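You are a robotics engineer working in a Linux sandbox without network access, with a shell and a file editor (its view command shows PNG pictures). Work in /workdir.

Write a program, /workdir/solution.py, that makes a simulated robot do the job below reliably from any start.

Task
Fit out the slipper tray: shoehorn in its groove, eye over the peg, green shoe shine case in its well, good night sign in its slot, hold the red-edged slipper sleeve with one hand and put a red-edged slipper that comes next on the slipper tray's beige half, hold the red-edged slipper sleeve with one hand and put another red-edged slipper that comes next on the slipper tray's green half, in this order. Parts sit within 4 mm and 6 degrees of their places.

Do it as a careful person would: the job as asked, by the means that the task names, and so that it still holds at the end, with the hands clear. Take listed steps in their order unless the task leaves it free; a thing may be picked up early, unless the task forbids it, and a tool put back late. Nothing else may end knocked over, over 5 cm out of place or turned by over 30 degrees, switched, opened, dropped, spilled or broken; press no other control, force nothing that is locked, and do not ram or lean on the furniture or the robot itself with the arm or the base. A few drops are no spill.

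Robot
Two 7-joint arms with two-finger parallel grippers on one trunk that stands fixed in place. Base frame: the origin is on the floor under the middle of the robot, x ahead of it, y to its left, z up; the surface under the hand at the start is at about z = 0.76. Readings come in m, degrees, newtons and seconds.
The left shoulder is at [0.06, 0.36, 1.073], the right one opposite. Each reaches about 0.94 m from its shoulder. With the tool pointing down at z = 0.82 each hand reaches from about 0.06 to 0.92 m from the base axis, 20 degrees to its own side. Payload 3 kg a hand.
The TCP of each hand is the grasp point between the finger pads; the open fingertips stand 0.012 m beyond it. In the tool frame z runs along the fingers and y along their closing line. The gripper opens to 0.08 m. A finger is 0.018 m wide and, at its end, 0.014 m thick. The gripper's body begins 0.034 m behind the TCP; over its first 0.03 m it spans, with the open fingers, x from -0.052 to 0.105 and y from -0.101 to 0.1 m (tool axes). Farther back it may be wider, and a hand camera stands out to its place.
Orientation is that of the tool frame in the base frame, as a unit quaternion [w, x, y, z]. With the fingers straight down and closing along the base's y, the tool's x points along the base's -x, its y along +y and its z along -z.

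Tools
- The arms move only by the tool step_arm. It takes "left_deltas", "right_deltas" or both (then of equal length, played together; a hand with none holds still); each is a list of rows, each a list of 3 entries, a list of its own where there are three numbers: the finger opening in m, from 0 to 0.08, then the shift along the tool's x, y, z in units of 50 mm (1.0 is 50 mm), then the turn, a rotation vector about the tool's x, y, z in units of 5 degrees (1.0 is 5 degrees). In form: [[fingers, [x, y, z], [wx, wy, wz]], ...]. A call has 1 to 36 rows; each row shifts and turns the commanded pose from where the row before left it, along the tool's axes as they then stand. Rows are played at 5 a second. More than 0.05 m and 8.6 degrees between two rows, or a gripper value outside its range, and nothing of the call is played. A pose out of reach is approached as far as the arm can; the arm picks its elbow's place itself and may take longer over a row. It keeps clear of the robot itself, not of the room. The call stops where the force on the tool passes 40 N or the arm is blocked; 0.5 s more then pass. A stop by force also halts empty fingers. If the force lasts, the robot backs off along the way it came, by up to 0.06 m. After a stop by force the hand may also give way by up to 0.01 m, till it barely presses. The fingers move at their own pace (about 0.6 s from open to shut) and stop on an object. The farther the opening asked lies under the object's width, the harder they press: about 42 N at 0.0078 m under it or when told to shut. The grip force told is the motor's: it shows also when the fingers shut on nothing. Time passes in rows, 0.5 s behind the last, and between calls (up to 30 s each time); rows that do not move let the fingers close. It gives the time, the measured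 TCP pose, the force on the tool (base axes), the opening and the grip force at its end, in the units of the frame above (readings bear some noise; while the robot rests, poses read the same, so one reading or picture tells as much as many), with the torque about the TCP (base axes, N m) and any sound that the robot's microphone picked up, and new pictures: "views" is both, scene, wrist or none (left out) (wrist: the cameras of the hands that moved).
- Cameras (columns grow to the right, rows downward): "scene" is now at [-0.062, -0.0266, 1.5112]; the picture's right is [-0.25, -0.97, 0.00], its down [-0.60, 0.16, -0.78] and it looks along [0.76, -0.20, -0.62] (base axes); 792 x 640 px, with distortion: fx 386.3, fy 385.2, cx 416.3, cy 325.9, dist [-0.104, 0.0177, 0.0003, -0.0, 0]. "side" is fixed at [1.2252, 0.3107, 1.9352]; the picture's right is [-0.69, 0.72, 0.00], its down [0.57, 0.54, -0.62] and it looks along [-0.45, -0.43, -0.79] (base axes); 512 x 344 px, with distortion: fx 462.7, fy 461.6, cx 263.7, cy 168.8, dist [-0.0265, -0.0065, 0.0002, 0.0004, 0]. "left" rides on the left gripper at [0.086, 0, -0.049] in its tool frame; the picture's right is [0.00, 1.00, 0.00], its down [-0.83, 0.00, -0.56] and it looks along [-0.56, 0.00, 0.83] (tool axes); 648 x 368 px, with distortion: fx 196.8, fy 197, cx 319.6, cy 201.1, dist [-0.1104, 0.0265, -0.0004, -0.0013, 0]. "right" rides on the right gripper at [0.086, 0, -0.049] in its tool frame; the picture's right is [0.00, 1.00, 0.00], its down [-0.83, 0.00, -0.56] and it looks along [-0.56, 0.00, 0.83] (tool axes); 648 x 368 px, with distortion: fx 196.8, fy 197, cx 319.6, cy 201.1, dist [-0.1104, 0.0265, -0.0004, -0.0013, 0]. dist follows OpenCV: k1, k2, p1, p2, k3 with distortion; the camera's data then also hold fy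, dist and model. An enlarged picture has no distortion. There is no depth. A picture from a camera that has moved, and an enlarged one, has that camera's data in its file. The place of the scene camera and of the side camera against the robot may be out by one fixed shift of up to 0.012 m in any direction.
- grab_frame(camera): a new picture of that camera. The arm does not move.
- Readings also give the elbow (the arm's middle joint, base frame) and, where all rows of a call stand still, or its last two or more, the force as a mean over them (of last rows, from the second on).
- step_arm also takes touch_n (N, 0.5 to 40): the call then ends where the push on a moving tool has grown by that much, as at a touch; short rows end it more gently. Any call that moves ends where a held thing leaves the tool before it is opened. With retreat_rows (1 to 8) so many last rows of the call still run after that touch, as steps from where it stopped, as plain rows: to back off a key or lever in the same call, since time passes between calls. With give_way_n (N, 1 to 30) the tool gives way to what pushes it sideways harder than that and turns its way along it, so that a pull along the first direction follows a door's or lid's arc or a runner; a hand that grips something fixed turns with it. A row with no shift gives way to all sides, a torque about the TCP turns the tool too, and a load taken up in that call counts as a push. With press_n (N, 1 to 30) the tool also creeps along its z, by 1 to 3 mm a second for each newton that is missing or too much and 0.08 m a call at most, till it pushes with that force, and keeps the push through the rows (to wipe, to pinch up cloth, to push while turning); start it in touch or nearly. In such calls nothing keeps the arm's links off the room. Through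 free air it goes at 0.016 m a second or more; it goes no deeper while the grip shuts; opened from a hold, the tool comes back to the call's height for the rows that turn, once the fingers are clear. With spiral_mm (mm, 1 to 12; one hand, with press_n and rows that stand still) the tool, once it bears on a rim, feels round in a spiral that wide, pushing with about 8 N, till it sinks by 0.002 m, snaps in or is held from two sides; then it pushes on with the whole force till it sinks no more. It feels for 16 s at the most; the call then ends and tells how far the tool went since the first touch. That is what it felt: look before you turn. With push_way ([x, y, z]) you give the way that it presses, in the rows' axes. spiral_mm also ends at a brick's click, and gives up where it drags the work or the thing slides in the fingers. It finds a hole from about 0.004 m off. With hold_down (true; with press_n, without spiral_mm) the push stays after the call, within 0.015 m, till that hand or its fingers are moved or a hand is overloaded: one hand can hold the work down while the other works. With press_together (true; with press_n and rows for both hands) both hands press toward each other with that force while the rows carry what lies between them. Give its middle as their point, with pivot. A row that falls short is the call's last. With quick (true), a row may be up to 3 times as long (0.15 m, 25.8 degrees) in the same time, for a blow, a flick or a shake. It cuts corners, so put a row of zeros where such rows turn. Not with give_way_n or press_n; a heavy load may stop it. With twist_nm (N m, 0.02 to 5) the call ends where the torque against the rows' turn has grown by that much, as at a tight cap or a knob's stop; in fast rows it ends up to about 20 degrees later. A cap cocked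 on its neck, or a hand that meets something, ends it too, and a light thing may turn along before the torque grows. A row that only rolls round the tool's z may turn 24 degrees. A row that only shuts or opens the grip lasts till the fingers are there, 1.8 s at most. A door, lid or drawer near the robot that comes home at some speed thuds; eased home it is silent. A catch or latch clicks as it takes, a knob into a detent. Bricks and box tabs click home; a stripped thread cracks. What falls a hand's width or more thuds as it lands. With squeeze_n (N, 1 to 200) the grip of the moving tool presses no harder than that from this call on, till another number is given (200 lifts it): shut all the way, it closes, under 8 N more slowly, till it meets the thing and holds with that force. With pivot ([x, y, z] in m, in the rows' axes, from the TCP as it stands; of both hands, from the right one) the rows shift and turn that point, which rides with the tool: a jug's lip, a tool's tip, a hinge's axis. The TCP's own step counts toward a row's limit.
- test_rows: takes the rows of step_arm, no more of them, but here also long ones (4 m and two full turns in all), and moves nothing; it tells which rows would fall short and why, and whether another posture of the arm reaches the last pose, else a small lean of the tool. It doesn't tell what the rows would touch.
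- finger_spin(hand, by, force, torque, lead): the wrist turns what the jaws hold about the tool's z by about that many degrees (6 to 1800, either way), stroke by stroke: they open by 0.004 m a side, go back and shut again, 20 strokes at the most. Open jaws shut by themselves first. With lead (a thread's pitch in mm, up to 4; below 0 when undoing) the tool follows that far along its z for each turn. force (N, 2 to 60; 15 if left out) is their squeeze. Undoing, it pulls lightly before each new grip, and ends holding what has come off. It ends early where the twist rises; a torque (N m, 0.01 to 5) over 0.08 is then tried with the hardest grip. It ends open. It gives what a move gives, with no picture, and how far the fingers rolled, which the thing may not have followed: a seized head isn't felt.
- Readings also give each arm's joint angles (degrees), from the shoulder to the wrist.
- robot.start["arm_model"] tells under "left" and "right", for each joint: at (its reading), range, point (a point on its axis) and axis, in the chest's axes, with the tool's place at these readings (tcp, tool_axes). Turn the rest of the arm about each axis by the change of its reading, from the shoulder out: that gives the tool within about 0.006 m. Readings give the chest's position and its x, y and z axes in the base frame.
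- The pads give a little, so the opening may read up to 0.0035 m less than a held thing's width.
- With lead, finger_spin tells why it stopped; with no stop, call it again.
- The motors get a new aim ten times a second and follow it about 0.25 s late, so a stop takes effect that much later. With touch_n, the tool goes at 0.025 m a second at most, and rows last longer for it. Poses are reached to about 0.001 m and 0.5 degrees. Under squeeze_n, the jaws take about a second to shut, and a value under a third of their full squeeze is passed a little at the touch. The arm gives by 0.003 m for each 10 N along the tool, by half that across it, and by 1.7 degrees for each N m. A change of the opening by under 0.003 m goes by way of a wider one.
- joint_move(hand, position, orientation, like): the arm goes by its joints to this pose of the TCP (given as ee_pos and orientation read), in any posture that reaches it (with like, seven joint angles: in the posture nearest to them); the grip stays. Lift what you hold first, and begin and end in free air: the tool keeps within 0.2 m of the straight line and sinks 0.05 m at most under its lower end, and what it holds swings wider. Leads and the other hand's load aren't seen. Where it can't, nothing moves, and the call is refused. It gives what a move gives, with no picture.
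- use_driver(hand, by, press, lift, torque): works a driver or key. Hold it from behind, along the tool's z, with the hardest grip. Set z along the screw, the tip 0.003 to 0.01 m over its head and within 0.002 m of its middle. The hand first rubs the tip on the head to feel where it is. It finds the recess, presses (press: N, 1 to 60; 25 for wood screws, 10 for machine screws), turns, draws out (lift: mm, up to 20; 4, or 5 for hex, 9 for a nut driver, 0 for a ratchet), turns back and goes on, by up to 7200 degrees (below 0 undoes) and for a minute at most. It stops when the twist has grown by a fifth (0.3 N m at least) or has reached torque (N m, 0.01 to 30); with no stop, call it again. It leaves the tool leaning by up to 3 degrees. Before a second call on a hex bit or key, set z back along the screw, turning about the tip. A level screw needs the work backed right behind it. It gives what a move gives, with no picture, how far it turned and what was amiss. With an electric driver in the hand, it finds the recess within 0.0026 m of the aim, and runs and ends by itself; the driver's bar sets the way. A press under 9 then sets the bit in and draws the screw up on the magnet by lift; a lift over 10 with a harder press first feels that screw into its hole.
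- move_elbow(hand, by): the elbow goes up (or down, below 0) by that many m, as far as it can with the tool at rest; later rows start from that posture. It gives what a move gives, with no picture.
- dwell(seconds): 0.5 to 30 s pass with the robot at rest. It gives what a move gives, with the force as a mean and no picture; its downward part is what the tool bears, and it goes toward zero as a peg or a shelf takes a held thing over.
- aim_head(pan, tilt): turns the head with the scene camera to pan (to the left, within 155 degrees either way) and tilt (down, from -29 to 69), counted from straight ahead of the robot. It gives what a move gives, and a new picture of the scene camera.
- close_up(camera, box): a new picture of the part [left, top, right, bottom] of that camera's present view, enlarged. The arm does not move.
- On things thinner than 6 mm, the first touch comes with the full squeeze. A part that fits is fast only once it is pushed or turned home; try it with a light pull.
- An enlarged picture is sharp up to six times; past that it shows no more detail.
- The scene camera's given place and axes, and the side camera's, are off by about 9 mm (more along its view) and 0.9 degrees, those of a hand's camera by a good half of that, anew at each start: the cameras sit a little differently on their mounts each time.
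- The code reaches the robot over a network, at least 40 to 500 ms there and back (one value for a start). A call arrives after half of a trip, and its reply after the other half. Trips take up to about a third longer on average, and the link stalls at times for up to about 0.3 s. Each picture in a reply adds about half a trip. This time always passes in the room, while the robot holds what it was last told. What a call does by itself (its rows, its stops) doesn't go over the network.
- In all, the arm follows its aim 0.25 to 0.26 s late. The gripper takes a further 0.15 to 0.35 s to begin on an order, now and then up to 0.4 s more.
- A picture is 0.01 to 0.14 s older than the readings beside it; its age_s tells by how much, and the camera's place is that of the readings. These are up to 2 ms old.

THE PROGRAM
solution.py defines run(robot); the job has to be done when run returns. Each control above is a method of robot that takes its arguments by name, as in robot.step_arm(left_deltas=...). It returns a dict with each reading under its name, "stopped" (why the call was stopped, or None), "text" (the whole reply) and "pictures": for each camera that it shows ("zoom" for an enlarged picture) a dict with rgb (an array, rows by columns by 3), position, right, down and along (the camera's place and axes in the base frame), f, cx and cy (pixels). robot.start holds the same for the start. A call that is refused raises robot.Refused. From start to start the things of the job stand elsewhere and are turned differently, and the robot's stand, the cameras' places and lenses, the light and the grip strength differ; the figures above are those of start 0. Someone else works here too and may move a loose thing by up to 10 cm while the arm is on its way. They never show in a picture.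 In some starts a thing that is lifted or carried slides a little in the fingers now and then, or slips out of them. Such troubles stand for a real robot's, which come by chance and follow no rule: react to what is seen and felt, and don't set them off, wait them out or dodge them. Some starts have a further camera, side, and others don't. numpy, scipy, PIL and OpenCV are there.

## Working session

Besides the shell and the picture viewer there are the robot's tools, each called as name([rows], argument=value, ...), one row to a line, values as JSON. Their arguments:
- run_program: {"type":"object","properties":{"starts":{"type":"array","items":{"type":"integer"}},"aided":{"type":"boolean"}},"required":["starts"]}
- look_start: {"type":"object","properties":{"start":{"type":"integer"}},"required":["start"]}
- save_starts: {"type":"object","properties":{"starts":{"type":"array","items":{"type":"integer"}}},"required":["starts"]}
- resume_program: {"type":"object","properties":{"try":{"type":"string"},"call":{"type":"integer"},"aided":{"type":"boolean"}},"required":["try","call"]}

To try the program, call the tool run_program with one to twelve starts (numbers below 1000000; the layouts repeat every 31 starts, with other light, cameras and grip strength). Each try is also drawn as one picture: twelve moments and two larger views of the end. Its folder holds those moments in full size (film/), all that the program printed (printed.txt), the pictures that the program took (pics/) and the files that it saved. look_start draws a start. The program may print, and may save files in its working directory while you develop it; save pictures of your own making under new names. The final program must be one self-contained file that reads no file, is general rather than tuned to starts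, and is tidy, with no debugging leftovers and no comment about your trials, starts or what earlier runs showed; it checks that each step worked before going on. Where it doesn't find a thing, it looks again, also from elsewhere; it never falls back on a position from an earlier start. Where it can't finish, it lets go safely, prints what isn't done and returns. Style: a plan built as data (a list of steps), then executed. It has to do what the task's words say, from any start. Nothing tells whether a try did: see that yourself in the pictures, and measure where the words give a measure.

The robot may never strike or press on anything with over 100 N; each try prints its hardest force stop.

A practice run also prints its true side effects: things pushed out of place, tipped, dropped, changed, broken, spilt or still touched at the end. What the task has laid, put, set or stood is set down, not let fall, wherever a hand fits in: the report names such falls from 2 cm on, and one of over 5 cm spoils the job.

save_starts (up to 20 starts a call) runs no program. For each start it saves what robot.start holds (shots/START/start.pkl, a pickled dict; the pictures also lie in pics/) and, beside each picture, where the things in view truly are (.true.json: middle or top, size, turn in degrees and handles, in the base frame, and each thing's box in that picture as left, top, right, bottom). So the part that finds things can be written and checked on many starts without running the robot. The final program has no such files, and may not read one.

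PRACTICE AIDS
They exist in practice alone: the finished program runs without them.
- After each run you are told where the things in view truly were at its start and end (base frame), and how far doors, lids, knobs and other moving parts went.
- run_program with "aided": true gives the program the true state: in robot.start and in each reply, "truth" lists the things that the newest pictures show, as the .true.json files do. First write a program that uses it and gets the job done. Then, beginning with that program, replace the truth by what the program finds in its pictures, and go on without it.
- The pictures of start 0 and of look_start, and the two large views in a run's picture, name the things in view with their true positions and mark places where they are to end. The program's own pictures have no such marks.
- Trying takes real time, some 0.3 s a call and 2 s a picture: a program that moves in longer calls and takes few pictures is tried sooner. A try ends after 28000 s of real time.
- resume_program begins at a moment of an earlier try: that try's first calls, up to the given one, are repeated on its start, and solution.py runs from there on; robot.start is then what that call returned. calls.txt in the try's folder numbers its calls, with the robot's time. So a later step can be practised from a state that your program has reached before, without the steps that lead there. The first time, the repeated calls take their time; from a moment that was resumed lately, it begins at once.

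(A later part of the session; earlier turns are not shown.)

```bash
cd /workdir && wc -l src/*.py && ls /tmp/src_041 && cat src/a_base.py
```

```text
  211 src/a_base.py
  299 src/b_sight.py
  192 src/c_things.py
  489 src/d_job.py
   83 src/dev.py
    9 src/dev_head.py
  365 src/e_slippers.py
   39 src/exp_data.py
   24 src/t_all.py
   30 src/t_drop.py
   12 src/t_lat.py
   25 src/t_pinch.py
   15 src/t_pinch2.py
   15 src/t_rigid.py
   41 src/t_slip.py
   25 src/t_var.py
 1874 total
a_base.py
b_sight.py
c_things.py
d_job.py
dev.py
dev_head.py
e_slippers.py
exp_data.py
t_all.py
t_drop.py
t_lat.py
t_pinch.py
t_pinch2.py
t_rigid.py
t_slip.py
t_var.py
"""Fit out the slipper tray: shoehorn, shoe shine case, good night sign and two slippers.

Poses are 4x4 matrices in the base frame, lengths are in metres and angles in degrees.
The right hand looks and places; the left hand holds the slipper sleeve.
"""
from dataclasses import dataclass
from itertools import product

import cv2
import numpy as np
from numpy.linalg import inv, norm
from scipy.interpolate import CubicSpline
from scipy.optimize import least_squares
from scipy.spatial.transform import Rotation


class Setback(Exception):
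    """A step did not go as planned."""


# ---------------------------------------------------------------- poses

def frame(place=(0, 0, 0), yaw=0.0, tilt=0.0, roll=0.0):
    pose = np.eye(4)
    pose[:3, :3] = Rotation.from_euler("ZYX", [yaw, tilt, roll], degrees=True).as_matrix()
    pose[:3, 3] = place
    return pose


def twist(shift_and_turn):
    """The pose for a shift and a rotation vector in radians."""
    pose = np.eye(4)
    pose[:3, :3] = Rotation.from_rotvec(shift_and_turn[3:]).as_matrix()
    pose[:3, 3] = shift_and_turn[:3]
    return pose


DOWN = np.diag([-1.0, 1.0, -1.0, 1.0])


def tool(place, yaw=0.0, tilt=0.0, roll=0.0):
    """Fingers down. At yaw 0 the camera is on the robot's side; tilt raises the camera's side."""
    return frame(place, yaw, tilt, roll) @ DOWN


def shifted(pose, x=0.0, y=0.0, z=0.0):
    return frame((x, y, z)) @ pose


def at_height(pose, z):
    return shifted(pose, z=z - pose[2, 3])


def carry(pose, points):
    return np.asarray(points, float) @ pose[:3, :3].T + pose[:3, 3]


def heading(pose):
    return np.degrees(np.arctan2(pose[1, 0], pose[0, 0]))


def turn_of(pose):
    return Rotation.from_matrix(pose[:3, :3]).as_rotvec(degrees=True)


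def apart(a, b):
    """Distance and angle between two poses."""
    step = inv(a) @ b
    return norm(step[:3, 3]), norm(turn_of(step))


def tool_angles(pose):
    """Yaw, tilt and roll of a tool pose, with the yaw unwound as the wrist has to take it."""
    yaw, tilt, roll = Rotation.from_matrix((pose @ DOWN)[:3, :3]).as_euler("ZYX", degrees=True)
    return np.array([(yaw + 125) % 360 - 125, tilt, roll])


# ---------------------------------------------------------------- arms

ROW_SHIFT, ROW_TURN, CALL_ROWS = 0.047, 8.2, 36
TIP = 0.0125
WIDE_OPEN = 0.08
SHOULDERS = {"left": (0.06, 0.36, 1.073), "right": (0.06, -0.36, 1.073)}
WRIST_BEHIND, WRIST_ASIDE, ARM_LENGTH = 0.207, 0.088, 0.719


def between(start, goal, pace=ROW_SHIFT):
    """Tool poses along the straight leg from start to goal, none farther apart than pace."""
    first = np.r_[start[:3, 3], tool_angles(start)]
    leg = np.r_[goal[:3, 3], tool_angles(goal)] - first
    count = int(max(norm(leg[:3]) / pace, (np.hypot(*leg[3:5]) + abs(leg[5])) / ROW_TURN)) + 1
    return [tool(point[:3], *point[3:]) for point in np.linspace(first, first + leg, count + 1)[1:]]


class Arm:
    """One arm and its latest readings. Rows count from its aim, which the tool follows within a millimetre."""

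    def __init__(self, robot, side, readings):
        self.robot, self.side, self.readings = robot, side, readings
        self.opening = WIDE_OPEN
        self.aim = self.pose

    @property
    def pose(self):
        w, x, y, z = self.readings[self.side + "_orientation"]
        pose = frame(self.readings[self.side + "_ee_pos"])
        pose[:3, :3] = Rotation.from_quat([x, y, z, w]).as_matrix()
        return pose

    @property
    def width(self):
        return self.readings[self.side + "_grip_width"]

    @property
    def squeeze(self):
        return self.readings[self.side + "_grip_force"]

    @property
    def holds(self):
        """Whether the shut fingers have something between them. They halt short of shut when it leaves them."""
        return self.opening == 0 and self.width > 0.0007 and not self.readings.get(self.side + "_emptied")

    def spare_reach(self, pose):
        """How much farther the arm could stretch with the tool at pose."""
        wrist = pose[:3, 3] - WRIST_BEHIND * pose[:3, 2] - SHOULDERS[self.side]
        return ARM_LENGTH - np.hypot(norm(np.cross(wrist, pose[:3, 2])) - WRIST_ASIDE, wrist @ pose[:3, 2])

    def track(self, way, pace=ROW_SHIFT):
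        poses = [self.aim]
        for goal in way:
            poses += between(poses[-1], goal, pace)
        return poses

    def rows(self, track):
        steps = [inv(a) @ b for a, b in zip(track, track[1:])]
        return [[self.opening, (step[:3, 3] / 0.05).tolist(), (turn_of(step) / 5).tolist()] for step in steps]

    def still(self, count):
        return [[self.opening, [0, 0, 0], [0, 0, 0]]] * count

    def play(self, rows, **options):
        """Play rows. Gives the reason why they were stopped, or None."""
        if self.opening:
            self.readings[self.side + "_emptied"] = False
        for first in range(0, len(rows), CALL_ROWS):
            piece = rows[first:first + CALL_ROWS]
            reply = self.robot.step_arm(**{self.side + "_deltas": piece}, **options)
            self.readings.update(reply)
            for side in SHOULDERS:
                if f"({side} hand): the held thing left" in (reply["stopped"] or ""):
                    self.readings[side + "_emptied"] = True
            for _, shift, turn in piece:
                self.aim = self.aim @ twist(np.r_[np.multiply(shift, 0.05), np.radians(turn) * 5])
            lag = inv(self.aim) @ self.pose
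            lost = reply["stopped"] or "press_n" in options or norm(lag[:3, 3]) > 0.004
            self.aim = self.pose if lost else self.aim @ twist(0.3 * np.r_[lag[:3, 3], np.radians(turn_of(lag))])
            if reply["stopped"]:
                return reply["stopped"]
        return None

    def can(self, *way):
        """Whether the joints allow the way."""
        track = self.track(way)
        stride = (len(track) - 1) // (CALL_ROWS - 1) + 1
        rows = self.rows(track[:-1:stride] + track[-1:])
        return "every row is in reach" in self.robot.test_rows(**{self.side + "_deltas": rows})["text"]

    def move(self, *way, pace=ROW_SHIFT, rest=0, **options):
        track = self.track(way, pace)
        for first in range(0, len(track) - 1, CALL_ROWS - rest):
            piece = track[first:first + CALL_ROWS - rest + 1]
            stopped = self.play(self.rows(piece) + self.still(rest), **options)
            distance, angle = apart(self.pose, piece[-1])
            if stopped or distance > 0.008 or angle > 4:
                raise Setback(f"the {self.side} arm did not arrive: {stopped or 'out of reach'}")

    def nudge(self, x=0.0, y=0.0, z=0.0, pace=ROW_SHIFT, **options):
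        self.move(shifted(self.aim, x, y, z), pace=pace, **options)

    def trim(self, goal):
        """Take out the last millimetre or two to goal."""
        for _ in range(2):
            miss = (goal - self.pose)[:3, 3]
            if norm(miss) > 0.0008:
                self.nudge(*(0.8 * miss))

    def feel(self, depth, force=3.0, pace=0.002):
        """Creep down by depth. True if the tool met something on the way."""
        return bool(self.play(self.rows(self.track([shifted(self.aim, z=-depth)], pace)), touch_n=force))

    def press(self, force, *way, pace=0.008, rest=0, **options):
        """Follow way while pressing straight down."""
        downward = (-self.pose[2, :3]).tolist()
        self.play(self.rows(self.track(way, pace)) + self.still(rest), press_n=force, push_way=downward, **options)

    def grip(self, opening, rows=1, **options):
        self.opening = opening
        self.play(self.still(rows), **options)


# ---------------------------------------------------------------- the hand camera

CAMERA_IN_TOOL = tool((0, 0, 0))
CAMERA_IN_TOOL[:3] = np.array([[0, -0.8268, -0.5625, 0.086], [1, 0, 0, 0], [0, -0.5625, 0.8268, -0.049]])
PLUMB = 34.2


def looking(point, distance, yaw=0.0, tilt=PLUMB):
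    """The tool pose from which the hand camera faces point; at the tilt PLUMB it looks straight down."""
    turned = tool((0, 0, 0), yaw, tilt)
    return shifted(turned, *(np.asarray(point) - carry(turned @ CAMERA_IN_TOOL, (0, 0, distance))))
```

```bash
cd /workdir && cat src/d_job.py
```

```text
# ---------------------------------------------------------------- looking and moving about

DESK = (0.36, 1.06, -0.66, 0.55)
SURVEYS = [((0.68, -0.2), 0, 22), ((0.62, -0.42), 0, 25), ((0.62, 0.05), 25, 15), ((0.6, -0.15), 90, 25),
           ((0.6, 0.15), -90, 42), ((0.85, -0.25), 0, 0)]
LEFT_REST, RIGHT_REST = tool((0.5, 0.47, 1.08)), tool((0.52, -0.36, 1.02), 90)


class Desk:
    """What the robot knows of the desk, and how it looks and moves there."""

    def __init__(self, robot):
        readings = dict(robot.start)
        self.robot = robot
        self.left, self.right = Arm(robot, "left", readings), Arm(robot, "right", readings)
        self.mount, self.offset, self.cast = np.eye(4), np.zeros(3), np.zeros(3)
        self.table = 0.76
        self.places, self.in_tray = {}, set()
        self.held, self.in_hand, self.target = None, None, None

    def view(self, picture, hand):
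        view = View(picture, hand, self.mount, self.offset, self.cast)
        if not self.held:
            view.hide_fingers(self.right.width)
        return view

    def look(self, points=None):
        """The right hand's picture, and an enlarged one round points."""
        views = [self.view(self.robot.grab_frame(camera="right")["pictures"]["right"], self.right.pose)]
        if points is not None:
            size = np.array(views[0].clear.shape[::-1])
            pixels = np.clip(views[0].pixels(points), 0, size)
            half = size * np.clip((np.ptp(pixels, axis=0) / size).max() / 2 + 0.025, 1 / 12, 0.4)
            middle = np.clip((pixels.min(0) + pixels.max(0)) / 2, half, size - half)
            frame_box = np.r_[middle - half, middle + half].astype(int).tolist()
            views.append(self.view(self.robot.close_up(camera="right", box=frame_box)["pictures"]["zoom"], self.right.pose))
        return views

    def grounded(self, thing, pose):
        """The thing's pose when it lies level on what is under its middle."""
        middle = at_height(pose @ thing.middle, self.table + 0.001)[None, :3, 3]
        tops = [solid[1, 2] for base in thing.bases if base in self.places for solid in base.boxes
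                if gap(solid[None], self.places[base], middle) < 0]
        return frame((*pose[:2, 3], self.table + max(tops, default=thing.stands_on)), heading(pose))

    def spot(self, view, thing):
        """The thing's pose if the picture shows it, else None."""
        alike = SLIPPERS + [SLEEVE] if thing in SLIPPERS else (TRAY, HORN) if thing in (CASE, SIGN) else ()
        others = [corners for other in alike if other in self.places for corners in other.corners(self.places[other])]
        best, best_match = None, thing.least_match
        for score, pose in search(view, thing.patches, self.table, DESK, thing.cell, thing.turns, others)[:6]:
            if score > 0.2:
                pose, share = fit([view], thing.edges, self.grounded(thing, pose), (0.008, 0.004, 0.002),
                                  tolerance=max(thing.tolerance, 0.0003))
                if score + share > best_match:
                    best, best_match = pose, score + share
        return best

    def remember(self, thing, pose):
        """What lies in the tray moves with it, and the holder stands under the sign till that is taken."""
        if thing is TRAY:
            pose = frame((*pose[:2, 3], self.table), heading(pose))
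            for content in self.in_tray & set(self.places):
                self.places[content] = pose @ inv(self.places[TRAY]) @ self.places[content]
        if thing is SIGN and SIGN not in self.in_tray:
            self.places[HOLDER] = frame((*pose[:2, 3], self.table), heading(pose))
        self.places[thing] = pose

    def note(self, view, *things):
        """Remember the things that the picture shows. Gives the others."""
        missing = []
        for thing in things:
            pose = self.spot(view, thing)
            if pose is None:
                missing.append(thing)
            else:
                self.in_tray.discard(thing)
                self.remember(thing, pose)
        return missing

    def survey(self, *things):
        """Look over the desk from one place after another till all the things have been seen."""
        for (x, y), yaw, tilt in SURVEYS:
            goal = self.in_reach(looking((x, y, self.table), 0.38, yaw, tilt))
            if self.left.holds and not self.right.can(*self.way(self.right.aim, goal)):
                continue
            self.travel(goal)
            view = self.look()[0]
            things = self.note(view, *things)
            if not things:
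                return view
        raise Setback(f"the {things[0].name} is nowhere to be seen")

    def in_reach(self, pose, spare=0.02):
        """The pose, drawn toward the right shoulder till the arm gets there with reach to spare."""
        for _ in range(200):
            if self.right.spare_reach(pose) >= spare:
                break
            pose = shifted(pose, *(0.003 * (SHOULDERS["right"] - pose[:3, 3])[:2]))
        return pose

    def obstacles(self, *but, over=-1.0):
        """Points all over the known things, as far as they are more than over above the desk."""
        points = [thing.points(pose) for thing, pose in self.places.items() if thing not in but]
        return np.vstack([np.zeros((1, 3))] + [some[some[:, 2] > self.table + over] for some in points])

    def way(self, start, goal):
        """Up, across and down, as low as keeps the right hand well over everything, and its load even if that slides."""
        boxes, points = hand_boxes(self.right.opening), self.obstacles(self.held, over=0.024)

        def clear(pose):
            if lowest(boxes, pose) < self.table + 0.048 or gap(boxes, pose, points) < 0.012:
                return False
            if not self.held:
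                return True
            load = shifted(pose @ self.in_hand, z=-0.012)
            return lowest(self.held.boxes, load) > self.table + 0.028 and gap(self.held.boxes, load, points) > 0.012

        for height in self.table + np.arange(0.06, 0.2, 0.005):
            ends = [at_height(pose, max(height, pose[2, 3])) for pose in (start, goal)]
            spare = min(0.015, *map(self.right.spare_reach, ends))
            if all(clear(self.in_reach(pose, spare)) for pose in between(*ends, pace=0.02)):
                break
        up = [ends[0]] if height > start[2, 3] else []
        down = [goal] if height > goal[2, 3] else []
        return up + [self.in_reach(pose, spare) for pose in between(*ends, pace=0.9 * ROW_SHIFT)] + down

    def travel(self, goal, **options):
        self.right.move(*self.way(self.right.aim, goal), **options)


# ---------------------------------------------------------------- the tray and its parts

# As (aside from the tray's middle, distance, yaw, tilt).
CALIBRATION_VIEWS = [(0, 0.24, 0, 0), (0, 0.25, 90, 10), (0, 0.22, 135, 42), (0.08, 0.2, 180, 26), (-0.08, 0.2, 180, 26)]
CLOSE_LOOKS = {TRAY: box((-0.066, 0.066), (-0.075, 0.1), (MAT,)), HOLDER: [(0, 0, 0)]}
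UNCALIBRATED = (0.02, 0.02, 0.01, 0.02, 0.02, 0.1)
CLOSING_IN = (0.005, 0.003, 0.0015, 0.001)
PART_SQUEEZE, REACH_SLACK = 35, 0.005
FAR_REACHES = [HORN.seat @ HORN.grips[0][0], SIGN.seat @ SIGN.grips[0][0], BEIGE_SLIPPER.seat @ tool((0, 0, TIP), roll=-1.5)]


def set_aside(pose, distance):
    """The tool pose, shifted level and away from its camera."""
    return shifted(pose, *(-distance * pose[:2, 0] / norm(pose[:2, 0])))


def best_of(fits, enough):
    """The first of the (pose, share) fits whose share is enough, else the best."""
    best = None, -1.0
    for pose, share in fits:
        if share > enough:
            return pose, share
        best = max(best, (pose, share), key=lambda result: result[1])
    return best


class Fitter(Desk):
    """Seats the shoehorn, the case and the sign."""

    def calibrate(self):
        """Find the tray, and learn from its emblems and its mat how the hand camera really sits and how it tints."""
        self.left.move(LEFT_REST)
        views = [self.survey(TRAY)]
        tray = self.places[TRAY]
        for aside, *stand in CALIBRATION_VIEWS:
            self.travel(self.in_reach(looking(carry(tray, (-0.015, aside, 0)), *stand)), rest=1)
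            views += self.look()
        sightings = {}
        for view in views:
            guesses = (pose for z in (0, 0.008, -0.008) for pose in scan(view, RINGS, shifted(tray, z=z), (0.04, 0.04)))
            pose, _ = best_of((fit([view], RINGS, guess, (0.009, 0.005, 0.002), UNCALIBRATED) for guess in guesses), 0.85)
            sightings[view] = view.edges(RINGS, pose, 0.0015)
        slack = np.array([0.01, 0.01, 0.01, 0.02, 0.02, 0.02, 0.05, 0.05, 0.02, 0.001, 0.001, 0.2])

        def misses(change):
            for view in views:
                view.mount = twist((change * slack)[:6])
            pose = tray @ twist((change * slack)[6:])
            return np.concatenate([view.misses(seen, pose) for view, seen in sightings.items()])

        change = least_squares(lambda c: np.r_[misses(c), c], np.zeros(12), loss="soft_l1").x
        for reach in (0.003, 0.0015):
            sightings = {view: view.edges(RINGS, tray @ twist((change * slack)[6:]), reach) for view in views}
            change = least_squares(lambda c: np.r_[tamed(misses(c), 2), c], change).x
        if np.percentile(abs(misses(change)), 90) > 2.5:
            raise Setback("the pictures of the tray do not agree")
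        offset = np.median([(view.given - view.hand @ CAMERA_IN_TOOL)[:3, 3] for view in views], axis=0)
        tray = tray @ twist((change * slack)[6:])
        self.mount, self.offset, self.cast = views[0].mount, offset, colour_cast(views[0], TRAY.patches, tray)
        self.table = tray[2, 3] - offset[2]
        self.remember(TRAY, shifted(tray, *-offset))
        self.note(self.view(views[0].picture, views[0].hand), *PARTS, SLEEVE)

    def find_things(self):
        missing = [thing for thing in PARTS + [SLEEVE] if thing not in self.places]
        if missing:
            self.survey(*missing)

    def check_tray(self, views):
        """Measure the tray anew; if it is not near where it was, find it again. True if it had stayed."""
        for view, (thing, pose) in product(views, self.places.items()):
            for corners in thing.corners(pose) if thing is not TRAY else ():
                view.hide(corners)

        def fits(known):
            yield fit(views, TRAY.edges, known, CLOSING_IN[2:], ON_TABLE)
            for guess in [known] + scan(views[0], TRAY.edges, known, (0.03, 0.03), (-3, 0, 3))[:3]:
                yield fit(views, TRAY.edges, guess, (0.004, 0.002, 0.001), ON_TABLE)

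        pose, share = best_of(fits(self.places[TRAY]), 0.75)
        if share < 0.62:
            self.survey(TRAY)
        else:
            self.remember(TRAY, pose)
        return share >= 0.62

    def shortfall(self):
        """How far the tray has to come toward the robot for the hand to reach its far side."""
        for distance in np.arange(0, 0.2, 0.001):
            tray = shifted(self.places[TRAY], x=-distance)
            if all(self.right.spare_reach(tray @ pose) > 0.009 for pose in FAR_REACHES):
                break
        return distance

    def shove(self):
        """Reckon where the drawn tray has pushed what lay in its path. Gives those parts."""
        pushed = set()
        for part in set(PARTS) & set(self.places) - self.in_tray:
            foot = HOLDER if part is SIGN else part
            while gap(TRAY.boxes, self.places[TRAY], foot.points(shifted(self.places[foot], z=0.001))) < 0:
                self.remember(part, shifted(self.places[part], x=-0.002))
                pushed.add(part)
        return pushed

    def draw_tray(self):
        """Draw the tray nearer with the fingertips on its mat, no farther than is needed."""
        arm, pushed = self.right, set()
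        for force in (8, 10, 12, 12, 12, 12):
            if self.shortfall() < REACH_SLACK:
                break
            spot = self.places[TRAY] @ tool((-0.028, 0.033, MAT + TIP + 0.002), 180, 12)
            arm.opening = 0.0
            self.travel(shifted(spot, z=0.045))
            if not self.check_tray(self.look()):
                continue
            before, distance = self.places[TRAY], self.shortfall()
            arm.move(shifted(spot, z=0.005))
            arm.feel(0.008)
            arm.press(force, rest=3)
            arm.press(force, shifted(arm.pose, x=-distance - 0.001))
            arm.play(arm.rows(arm.track([shifted(arm.aim, z=0.08)])))
            self.remember(TRAY, shifted(before, x=-distance))
            self.check_tray(self.look())
            pushed |= self.shove()
        else:
            raise Setback("the tray does not come within reach")
        for part in pushed:
            self.locate(part)

    def choose_grip(self, part):
        """The grip that takes the part to its seat with room for the hand, else one that takes it to a stage.
        Gives the part's pose, the grip, the width and where the part goes, or None."""
        arm, points = self.right, self.obstacles(part)
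        poses = [self.places[part]] + [self.places[part] @ HALF_TURN] * part.two_way
        options = []
        for grips, target, extra in [(part.grips, part.seat, 0)] + [(part.spare_grips, stage, 100) for stage in part.stages]:
            for pose, (rank, (grip, width)) in product(poses, enumerate(grips)):
                start, end = pose @ grip, self.places[TRAY] @ target @ grip
                boxes = hand_boxes(min(width + 0.014, WIDE_OPEN))
                room = min([gap(boxes, shifted(start, z=z), points) for z in (0, 0.015, 0.03)]
                           + [gap(boxes[4:], end, points)])
                turning = abs(tool_angles(start)[0] - tool_angles(end)[0])
                spare = min(map(arm.spare_reach, (start, end, set_aside(shifted(end, z=0.03), part.aside))))
                if spare > 0.002 and room > -0.002:
                    cost = extra + 0.3 * rank + turning / 90 + 300 * max(0, 0.008 - room) + 200 * (room < 0.002)
                    cost += 100 * max(0, 0.02 - spare)
                    options.append((cost, pose, grip, width, target))
        for _, pose, grip, width, target in sorted(options, key=lambda option: option[0])[:12]:
            start, end = pose @ grip, self.places[TRAY] @ target @ grip
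            if arm.can(*self.way(arm.pose, start), shifted(start, z=0.05), shifted(end, z=0.04), end):
                return pose, grip, width, target
        return None

    def examine(self, views, part, expected):
        """The pose of a part that lies not far from the expected one in pictures from close by, else None.
        If these do not settle it, a look from a second place tells how it lies."""
        def guesses(view):
            yield expected
            for guess in scan(view, part.near_edges, expected, (0.04, 0.04), range(-24, 25, 6))[:3]:
                yield self.grounded(part, guess)

        def level_fit(pictures):
            tops = (frame((guess @ part.top)[:3, 3], heading(guess), lean)
                    for guess in guesses(pictures[0]) for lean in part.leans)
            return best_of((fit(pictures, part.near_edges, top @ inv(part.top), CLOSING_IN, part.slack, fewest=55)
                            for top in tops), 0.72)

        first, share = level_fit(views)
        if share > 0.72:
            return first
        self.travel(self.in_reach(set_aside(self.right.aim, -0.035) @ frame((0, 0.03, -0.01))), rest=1)
        further = self.look(carry(first, part.near_edges[:, :3]))
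        pose, share = best_of((fit(views + further, part.near_edges, guess, (0.008, *CLOSING_IN), ASKEW, fewest=110)
                               for guess in (level_fit(further)[0], first, *guesses(views[0]))), 0.72)
        return pose if share > 0.6 else None

    def settle(self, part, pose):
        """Take it that the part lies at pose, in the tray if that is under it."""
        self.in_tray.discard(part)
        if self.grounded(part, pose)[2, 3] > self.table + part.stands_on:
            self.in_tray.add(part)
        self.places[part] = pose

    def rummage(self, part):
        """Look closely at the things on which the part may have come down. True if it lies there."""
        self.right.opening = 0.0
        spots = [self.places[base] @ frame(spot) for base in part.bases for spot in CLOSE_LOOKS[base]]
        for spot in sorted(spots, key=lambda spot: apart(spot, self.right.pose)[0]):
            self.travel(self.in_reach(looking(spot[:3, 3], 0.17, 90, 25)), rest=1)
            views = self.look()
            area = np.repeat(spot[:2, 3], 2) + (-0.17, 0.17, -0.17, 0.17)
            guesses = [pose for _, pose in search(views[0], part.patches, self.table, area, part.cell, part.turns)[:8]]
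            if part is CASE:  # Only its emblem gives it away on the green mat.
                guesses += [pose @ frame(yaw=turn) for pose in scan(views[0], CASE_EMBLEM, spot, (0.09, 0.1), cell=0.0015)
                            for turn in range(0, 180, 15)]
            fits = [fit(views, part.near_edges, self.grounded(part, guess), (0.008, 0.004, 0.002), ASKEW, 0.0003, fewest=55)
                    for guess in guesses]
            for _, pose in distinct([(share, pose) for pose, share in fits if share > 0.7], 0.006, 6)[:3]:
                enlarged = self.look(carry(pose, part.near_edges[:, :3]))[1:]
                pose, share = fit(enlarged, part.near_edges, pose, CLOSING_IN, ASKEW, fewest=55)
                if share > 0.7:
                    self.settle(part, at_height(pose, max(pose[2, 3], self.grounded(part, pose)[2, 3])))
                    return True
        return False

    def locate(self, part):
        """Bring the open hand over the part and measure how it lies. Gives the grip and its width."""
        lost = part not in self.places
        for _ in range(5):
            if lost and not self.rummage(part):
                self.survey(part)
            choice, lost = self.choose_grip(part), False
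            if not choice:
                self.note(self.survey(part), *set(PARTS) & set(self.places) - self.in_tray - {part})
                continue
            pose, grip, width, self.target = choice
            self.right.opening = min(width + 0.014, WIDE_OPEN)
            self.travel(shifted(pose @ grip, z=0.05))
            views = self.look(carry(pose, part.near_edges[:, :3]))
            seen = self.examine(views, part, pose)
            if seen is None:
                lost = bool(self.note(views[0], part))
                continue
            self.remember(part, seen)
            if apart(seen @ grip, pose @ grip)[0] < 0.006 and abs(heading(inv(seen) @ pose)) < 5:
                return grip, width
        raise Setback(f"there is no way to grip the {part.name}")

    def pick(self, part):
        """Grip the part and lift it."""
        arm = self.right
        grip, width = self.locate(part)
        seen = self.places[part]
        goal = seen @ grip
        above = min(0.04, seen[2, 3] + part.height + 0.003 - lowest(hand_boxes(arm.opening), goal))
        arm.move(shifted(goal, z=above))
        if arm.feel(above, force=5, pace=0.004) and arm.pose[2, 3] > goal[2, 3] + 0.002:
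            raise Setback(f"the fingers met something on their way down to the {part.name}")
        arm.grip(0.0, rows=2, squeeze_n=PART_SQUEEZE)
        if abs(arm.width - width + 0.001) > 0.004:
            raise Setback(f"the fingers did not close on the {part.name}")
        loose = inv(arm.pose) @ seen
        self.held, self.in_hand = part, shifted(loose, y=-loose[1, 3])
        del self.places[part]
        self.in_tray.discard(part)
        arm.nudge(z=0.016, pace=0.008)

    def gauge(self, *also):
        """Measure how the held part sits in the fingers. Gives the pictures, which show the further points too."""
        arm, part = self.right, self.held
        if not arm.holds:
            raise Setback(f"the {part.name} slipped out of the fingers")
        edges = moved(part.held_edges, self.in_hand)
        views = self.look(np.vstack([carry(arm.pose, edges[:, :3]), *also]))
        pose, share = best_of((fit(views, edges, shifted(arm.pose, z=-slid), CLOSING_IN, BETWEEN_PADS)
                               for slid in np.arange(0, 0.026, 0.005)), 0.75)
        if share < 0.5:
            raise Setback(f"the {part.name} cannot be made out in the fingers")
        self.in_hand = inv(arm.pose) @ pose @ self.in_hand
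        for view, corners in product(views, part.corners(arm.pose @ self.in_hand)):
            view.hide(corners)
            view.hide_fingers(arm.width)
        return views

    def over_seat(self, height):
        """The tool pose that has the held part over its seat, its underside at that height in the tray."""
        return self.places[TRAY] @ at_height(self.held.seat, height) @ inv(self.in_hand)

    def hover(self):
        """The tool pose that has both the held part and its seat in view, as low as there is room."""
        boxes, points = hand_boxes(self.right.width), self.obstacles(self.held, over=0.024)
        for height in PEG + np.arange(0.009, 0.06, 0.005):
            pose = set_aside(self.over_seat(height), self.held.aside)
            if min(gap(boxes, pose, points), gap(self.held.boxes, pose @ self.in_hand, points)) > 0.008:
                break
        return pose

    def let_go(self):
        arm, part = self.right, self.held
        self.places[part] = arm.pose @ self.in_hand
        self.in_tray.add(part)
        arm.grip(min(arm.width + 0.009, WIDE_OPEN), rows=2)
        self.held = None
        arm.nudge(z=0.04, pace=0.015)

    def shift_over(self, goal, **options):
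        """A short move that goes sideways at the higher of its two heights."""
        height = max(goal[2, 3], self.right.aim[2, 3])
        self.right.move(at_height(self.right.aim, height), at_height(goal, height), goal, **options)

    def insert(self):
        """Bring the held part to its seat, line it up by sight and lower it in by touch."""
        arm, part = self.right, self.held
        for _ in range(8):
            hover = self.hover()
            if apart(arm.pose, hover)[0] > 0.06:
                self.travel(hover, rest=1)
            else:
                self.shift_over(hover, pace=0.012, rest=1)
            opening = carry(self.places[TRAY] @ at_height(part.seat, part.rim), box(*part.solids[0][:2], (0,)))
            if not self.check_tray(self.gauge(opening)):
                continue
            goal = self.over_seat(part.entry + 0.002)
            self.shift_over(goal, pace=0.01)
            arm.trim(goal)
            fingers_low = goal[2, 3] - lowest(hand_boxes(arm.width), goal) + self.table + part.rim + 0.0005
            home = max(self.over_seat(part.seat[2, 3] - 0.001)[2, 3], fingers_low)
            arm.feel(goal[2, 3] - home, pace=0.0015)
            if arm.pose[2, 3] < home + 0.0035:
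                return self.let_go()
        raise Setback(f"the {part.name} does not go into its seat")

    def lay_down(self):
        arm = self.right
        self.travel(shifted(self.places[TRAY] @ self.target @ inv(self.in_hand), z=0.012))
        arm.feel(0.013)
        self.let_go()

    def is_seated(self, part):
        """Look from where the hand is whether the part lies in its seat."""
        seat = self.places[TRAY] @ part.seat
        views = self.look(carry(seat, part.near_edges[:, :3]))
        pose, share = best_of((fit(views, part.near_edges, seat @ frame(tilt=lean), CLOSING_IN, FREE)
                               for lean in part.leans), 0.72)
        self.places[part] = pose = pose if share > 0.6 else seat
        self.check_tray(views)
        self.places[part] = pose
        distance, angle = apart(self.places[TRAY] @ part.seat @ part.middle, pose @ part.middle)
        return share > 0.6 and distance < 0.0033 and angle < 5

    def fit_part(self, part):
        if self.held and self.shortfall() >= REACH_SLACK:
            self.target = part.stages[0]
            self.lay_down()
        if not self.held:
            self.draw_tray()
            self.pick(part)
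        if self.target is not part.seat:
            self.lay_down()
            self.pick(part)
        if self.target is not part.seat:
            raise Setback(f"the {part.name} cannot be taken the right way round")
        self.insert()
        if not self.is_seated(part):
            raise Setback(f"the {part.name} does not lie right in its seat")

    def raise_sign(self):
        """If the sign has fallen flat, take it by its sides and stand it on the mat."""
        self.places.pop(FLAT_SIGN, None)
        if not self.held and self.rummage(FLAT_SIGN):
            self.places.pop(SIGN, None)
            self.pick(FLAT_SIGN)
        if self.held is FLAT_SIGN:
            self.gauge()
            self.lay_down()
            self.settle(SIGN, self.grounded(SIGN, self.places.pop(FLAT_SIGN) @ inv(STOOD_UP)))
```

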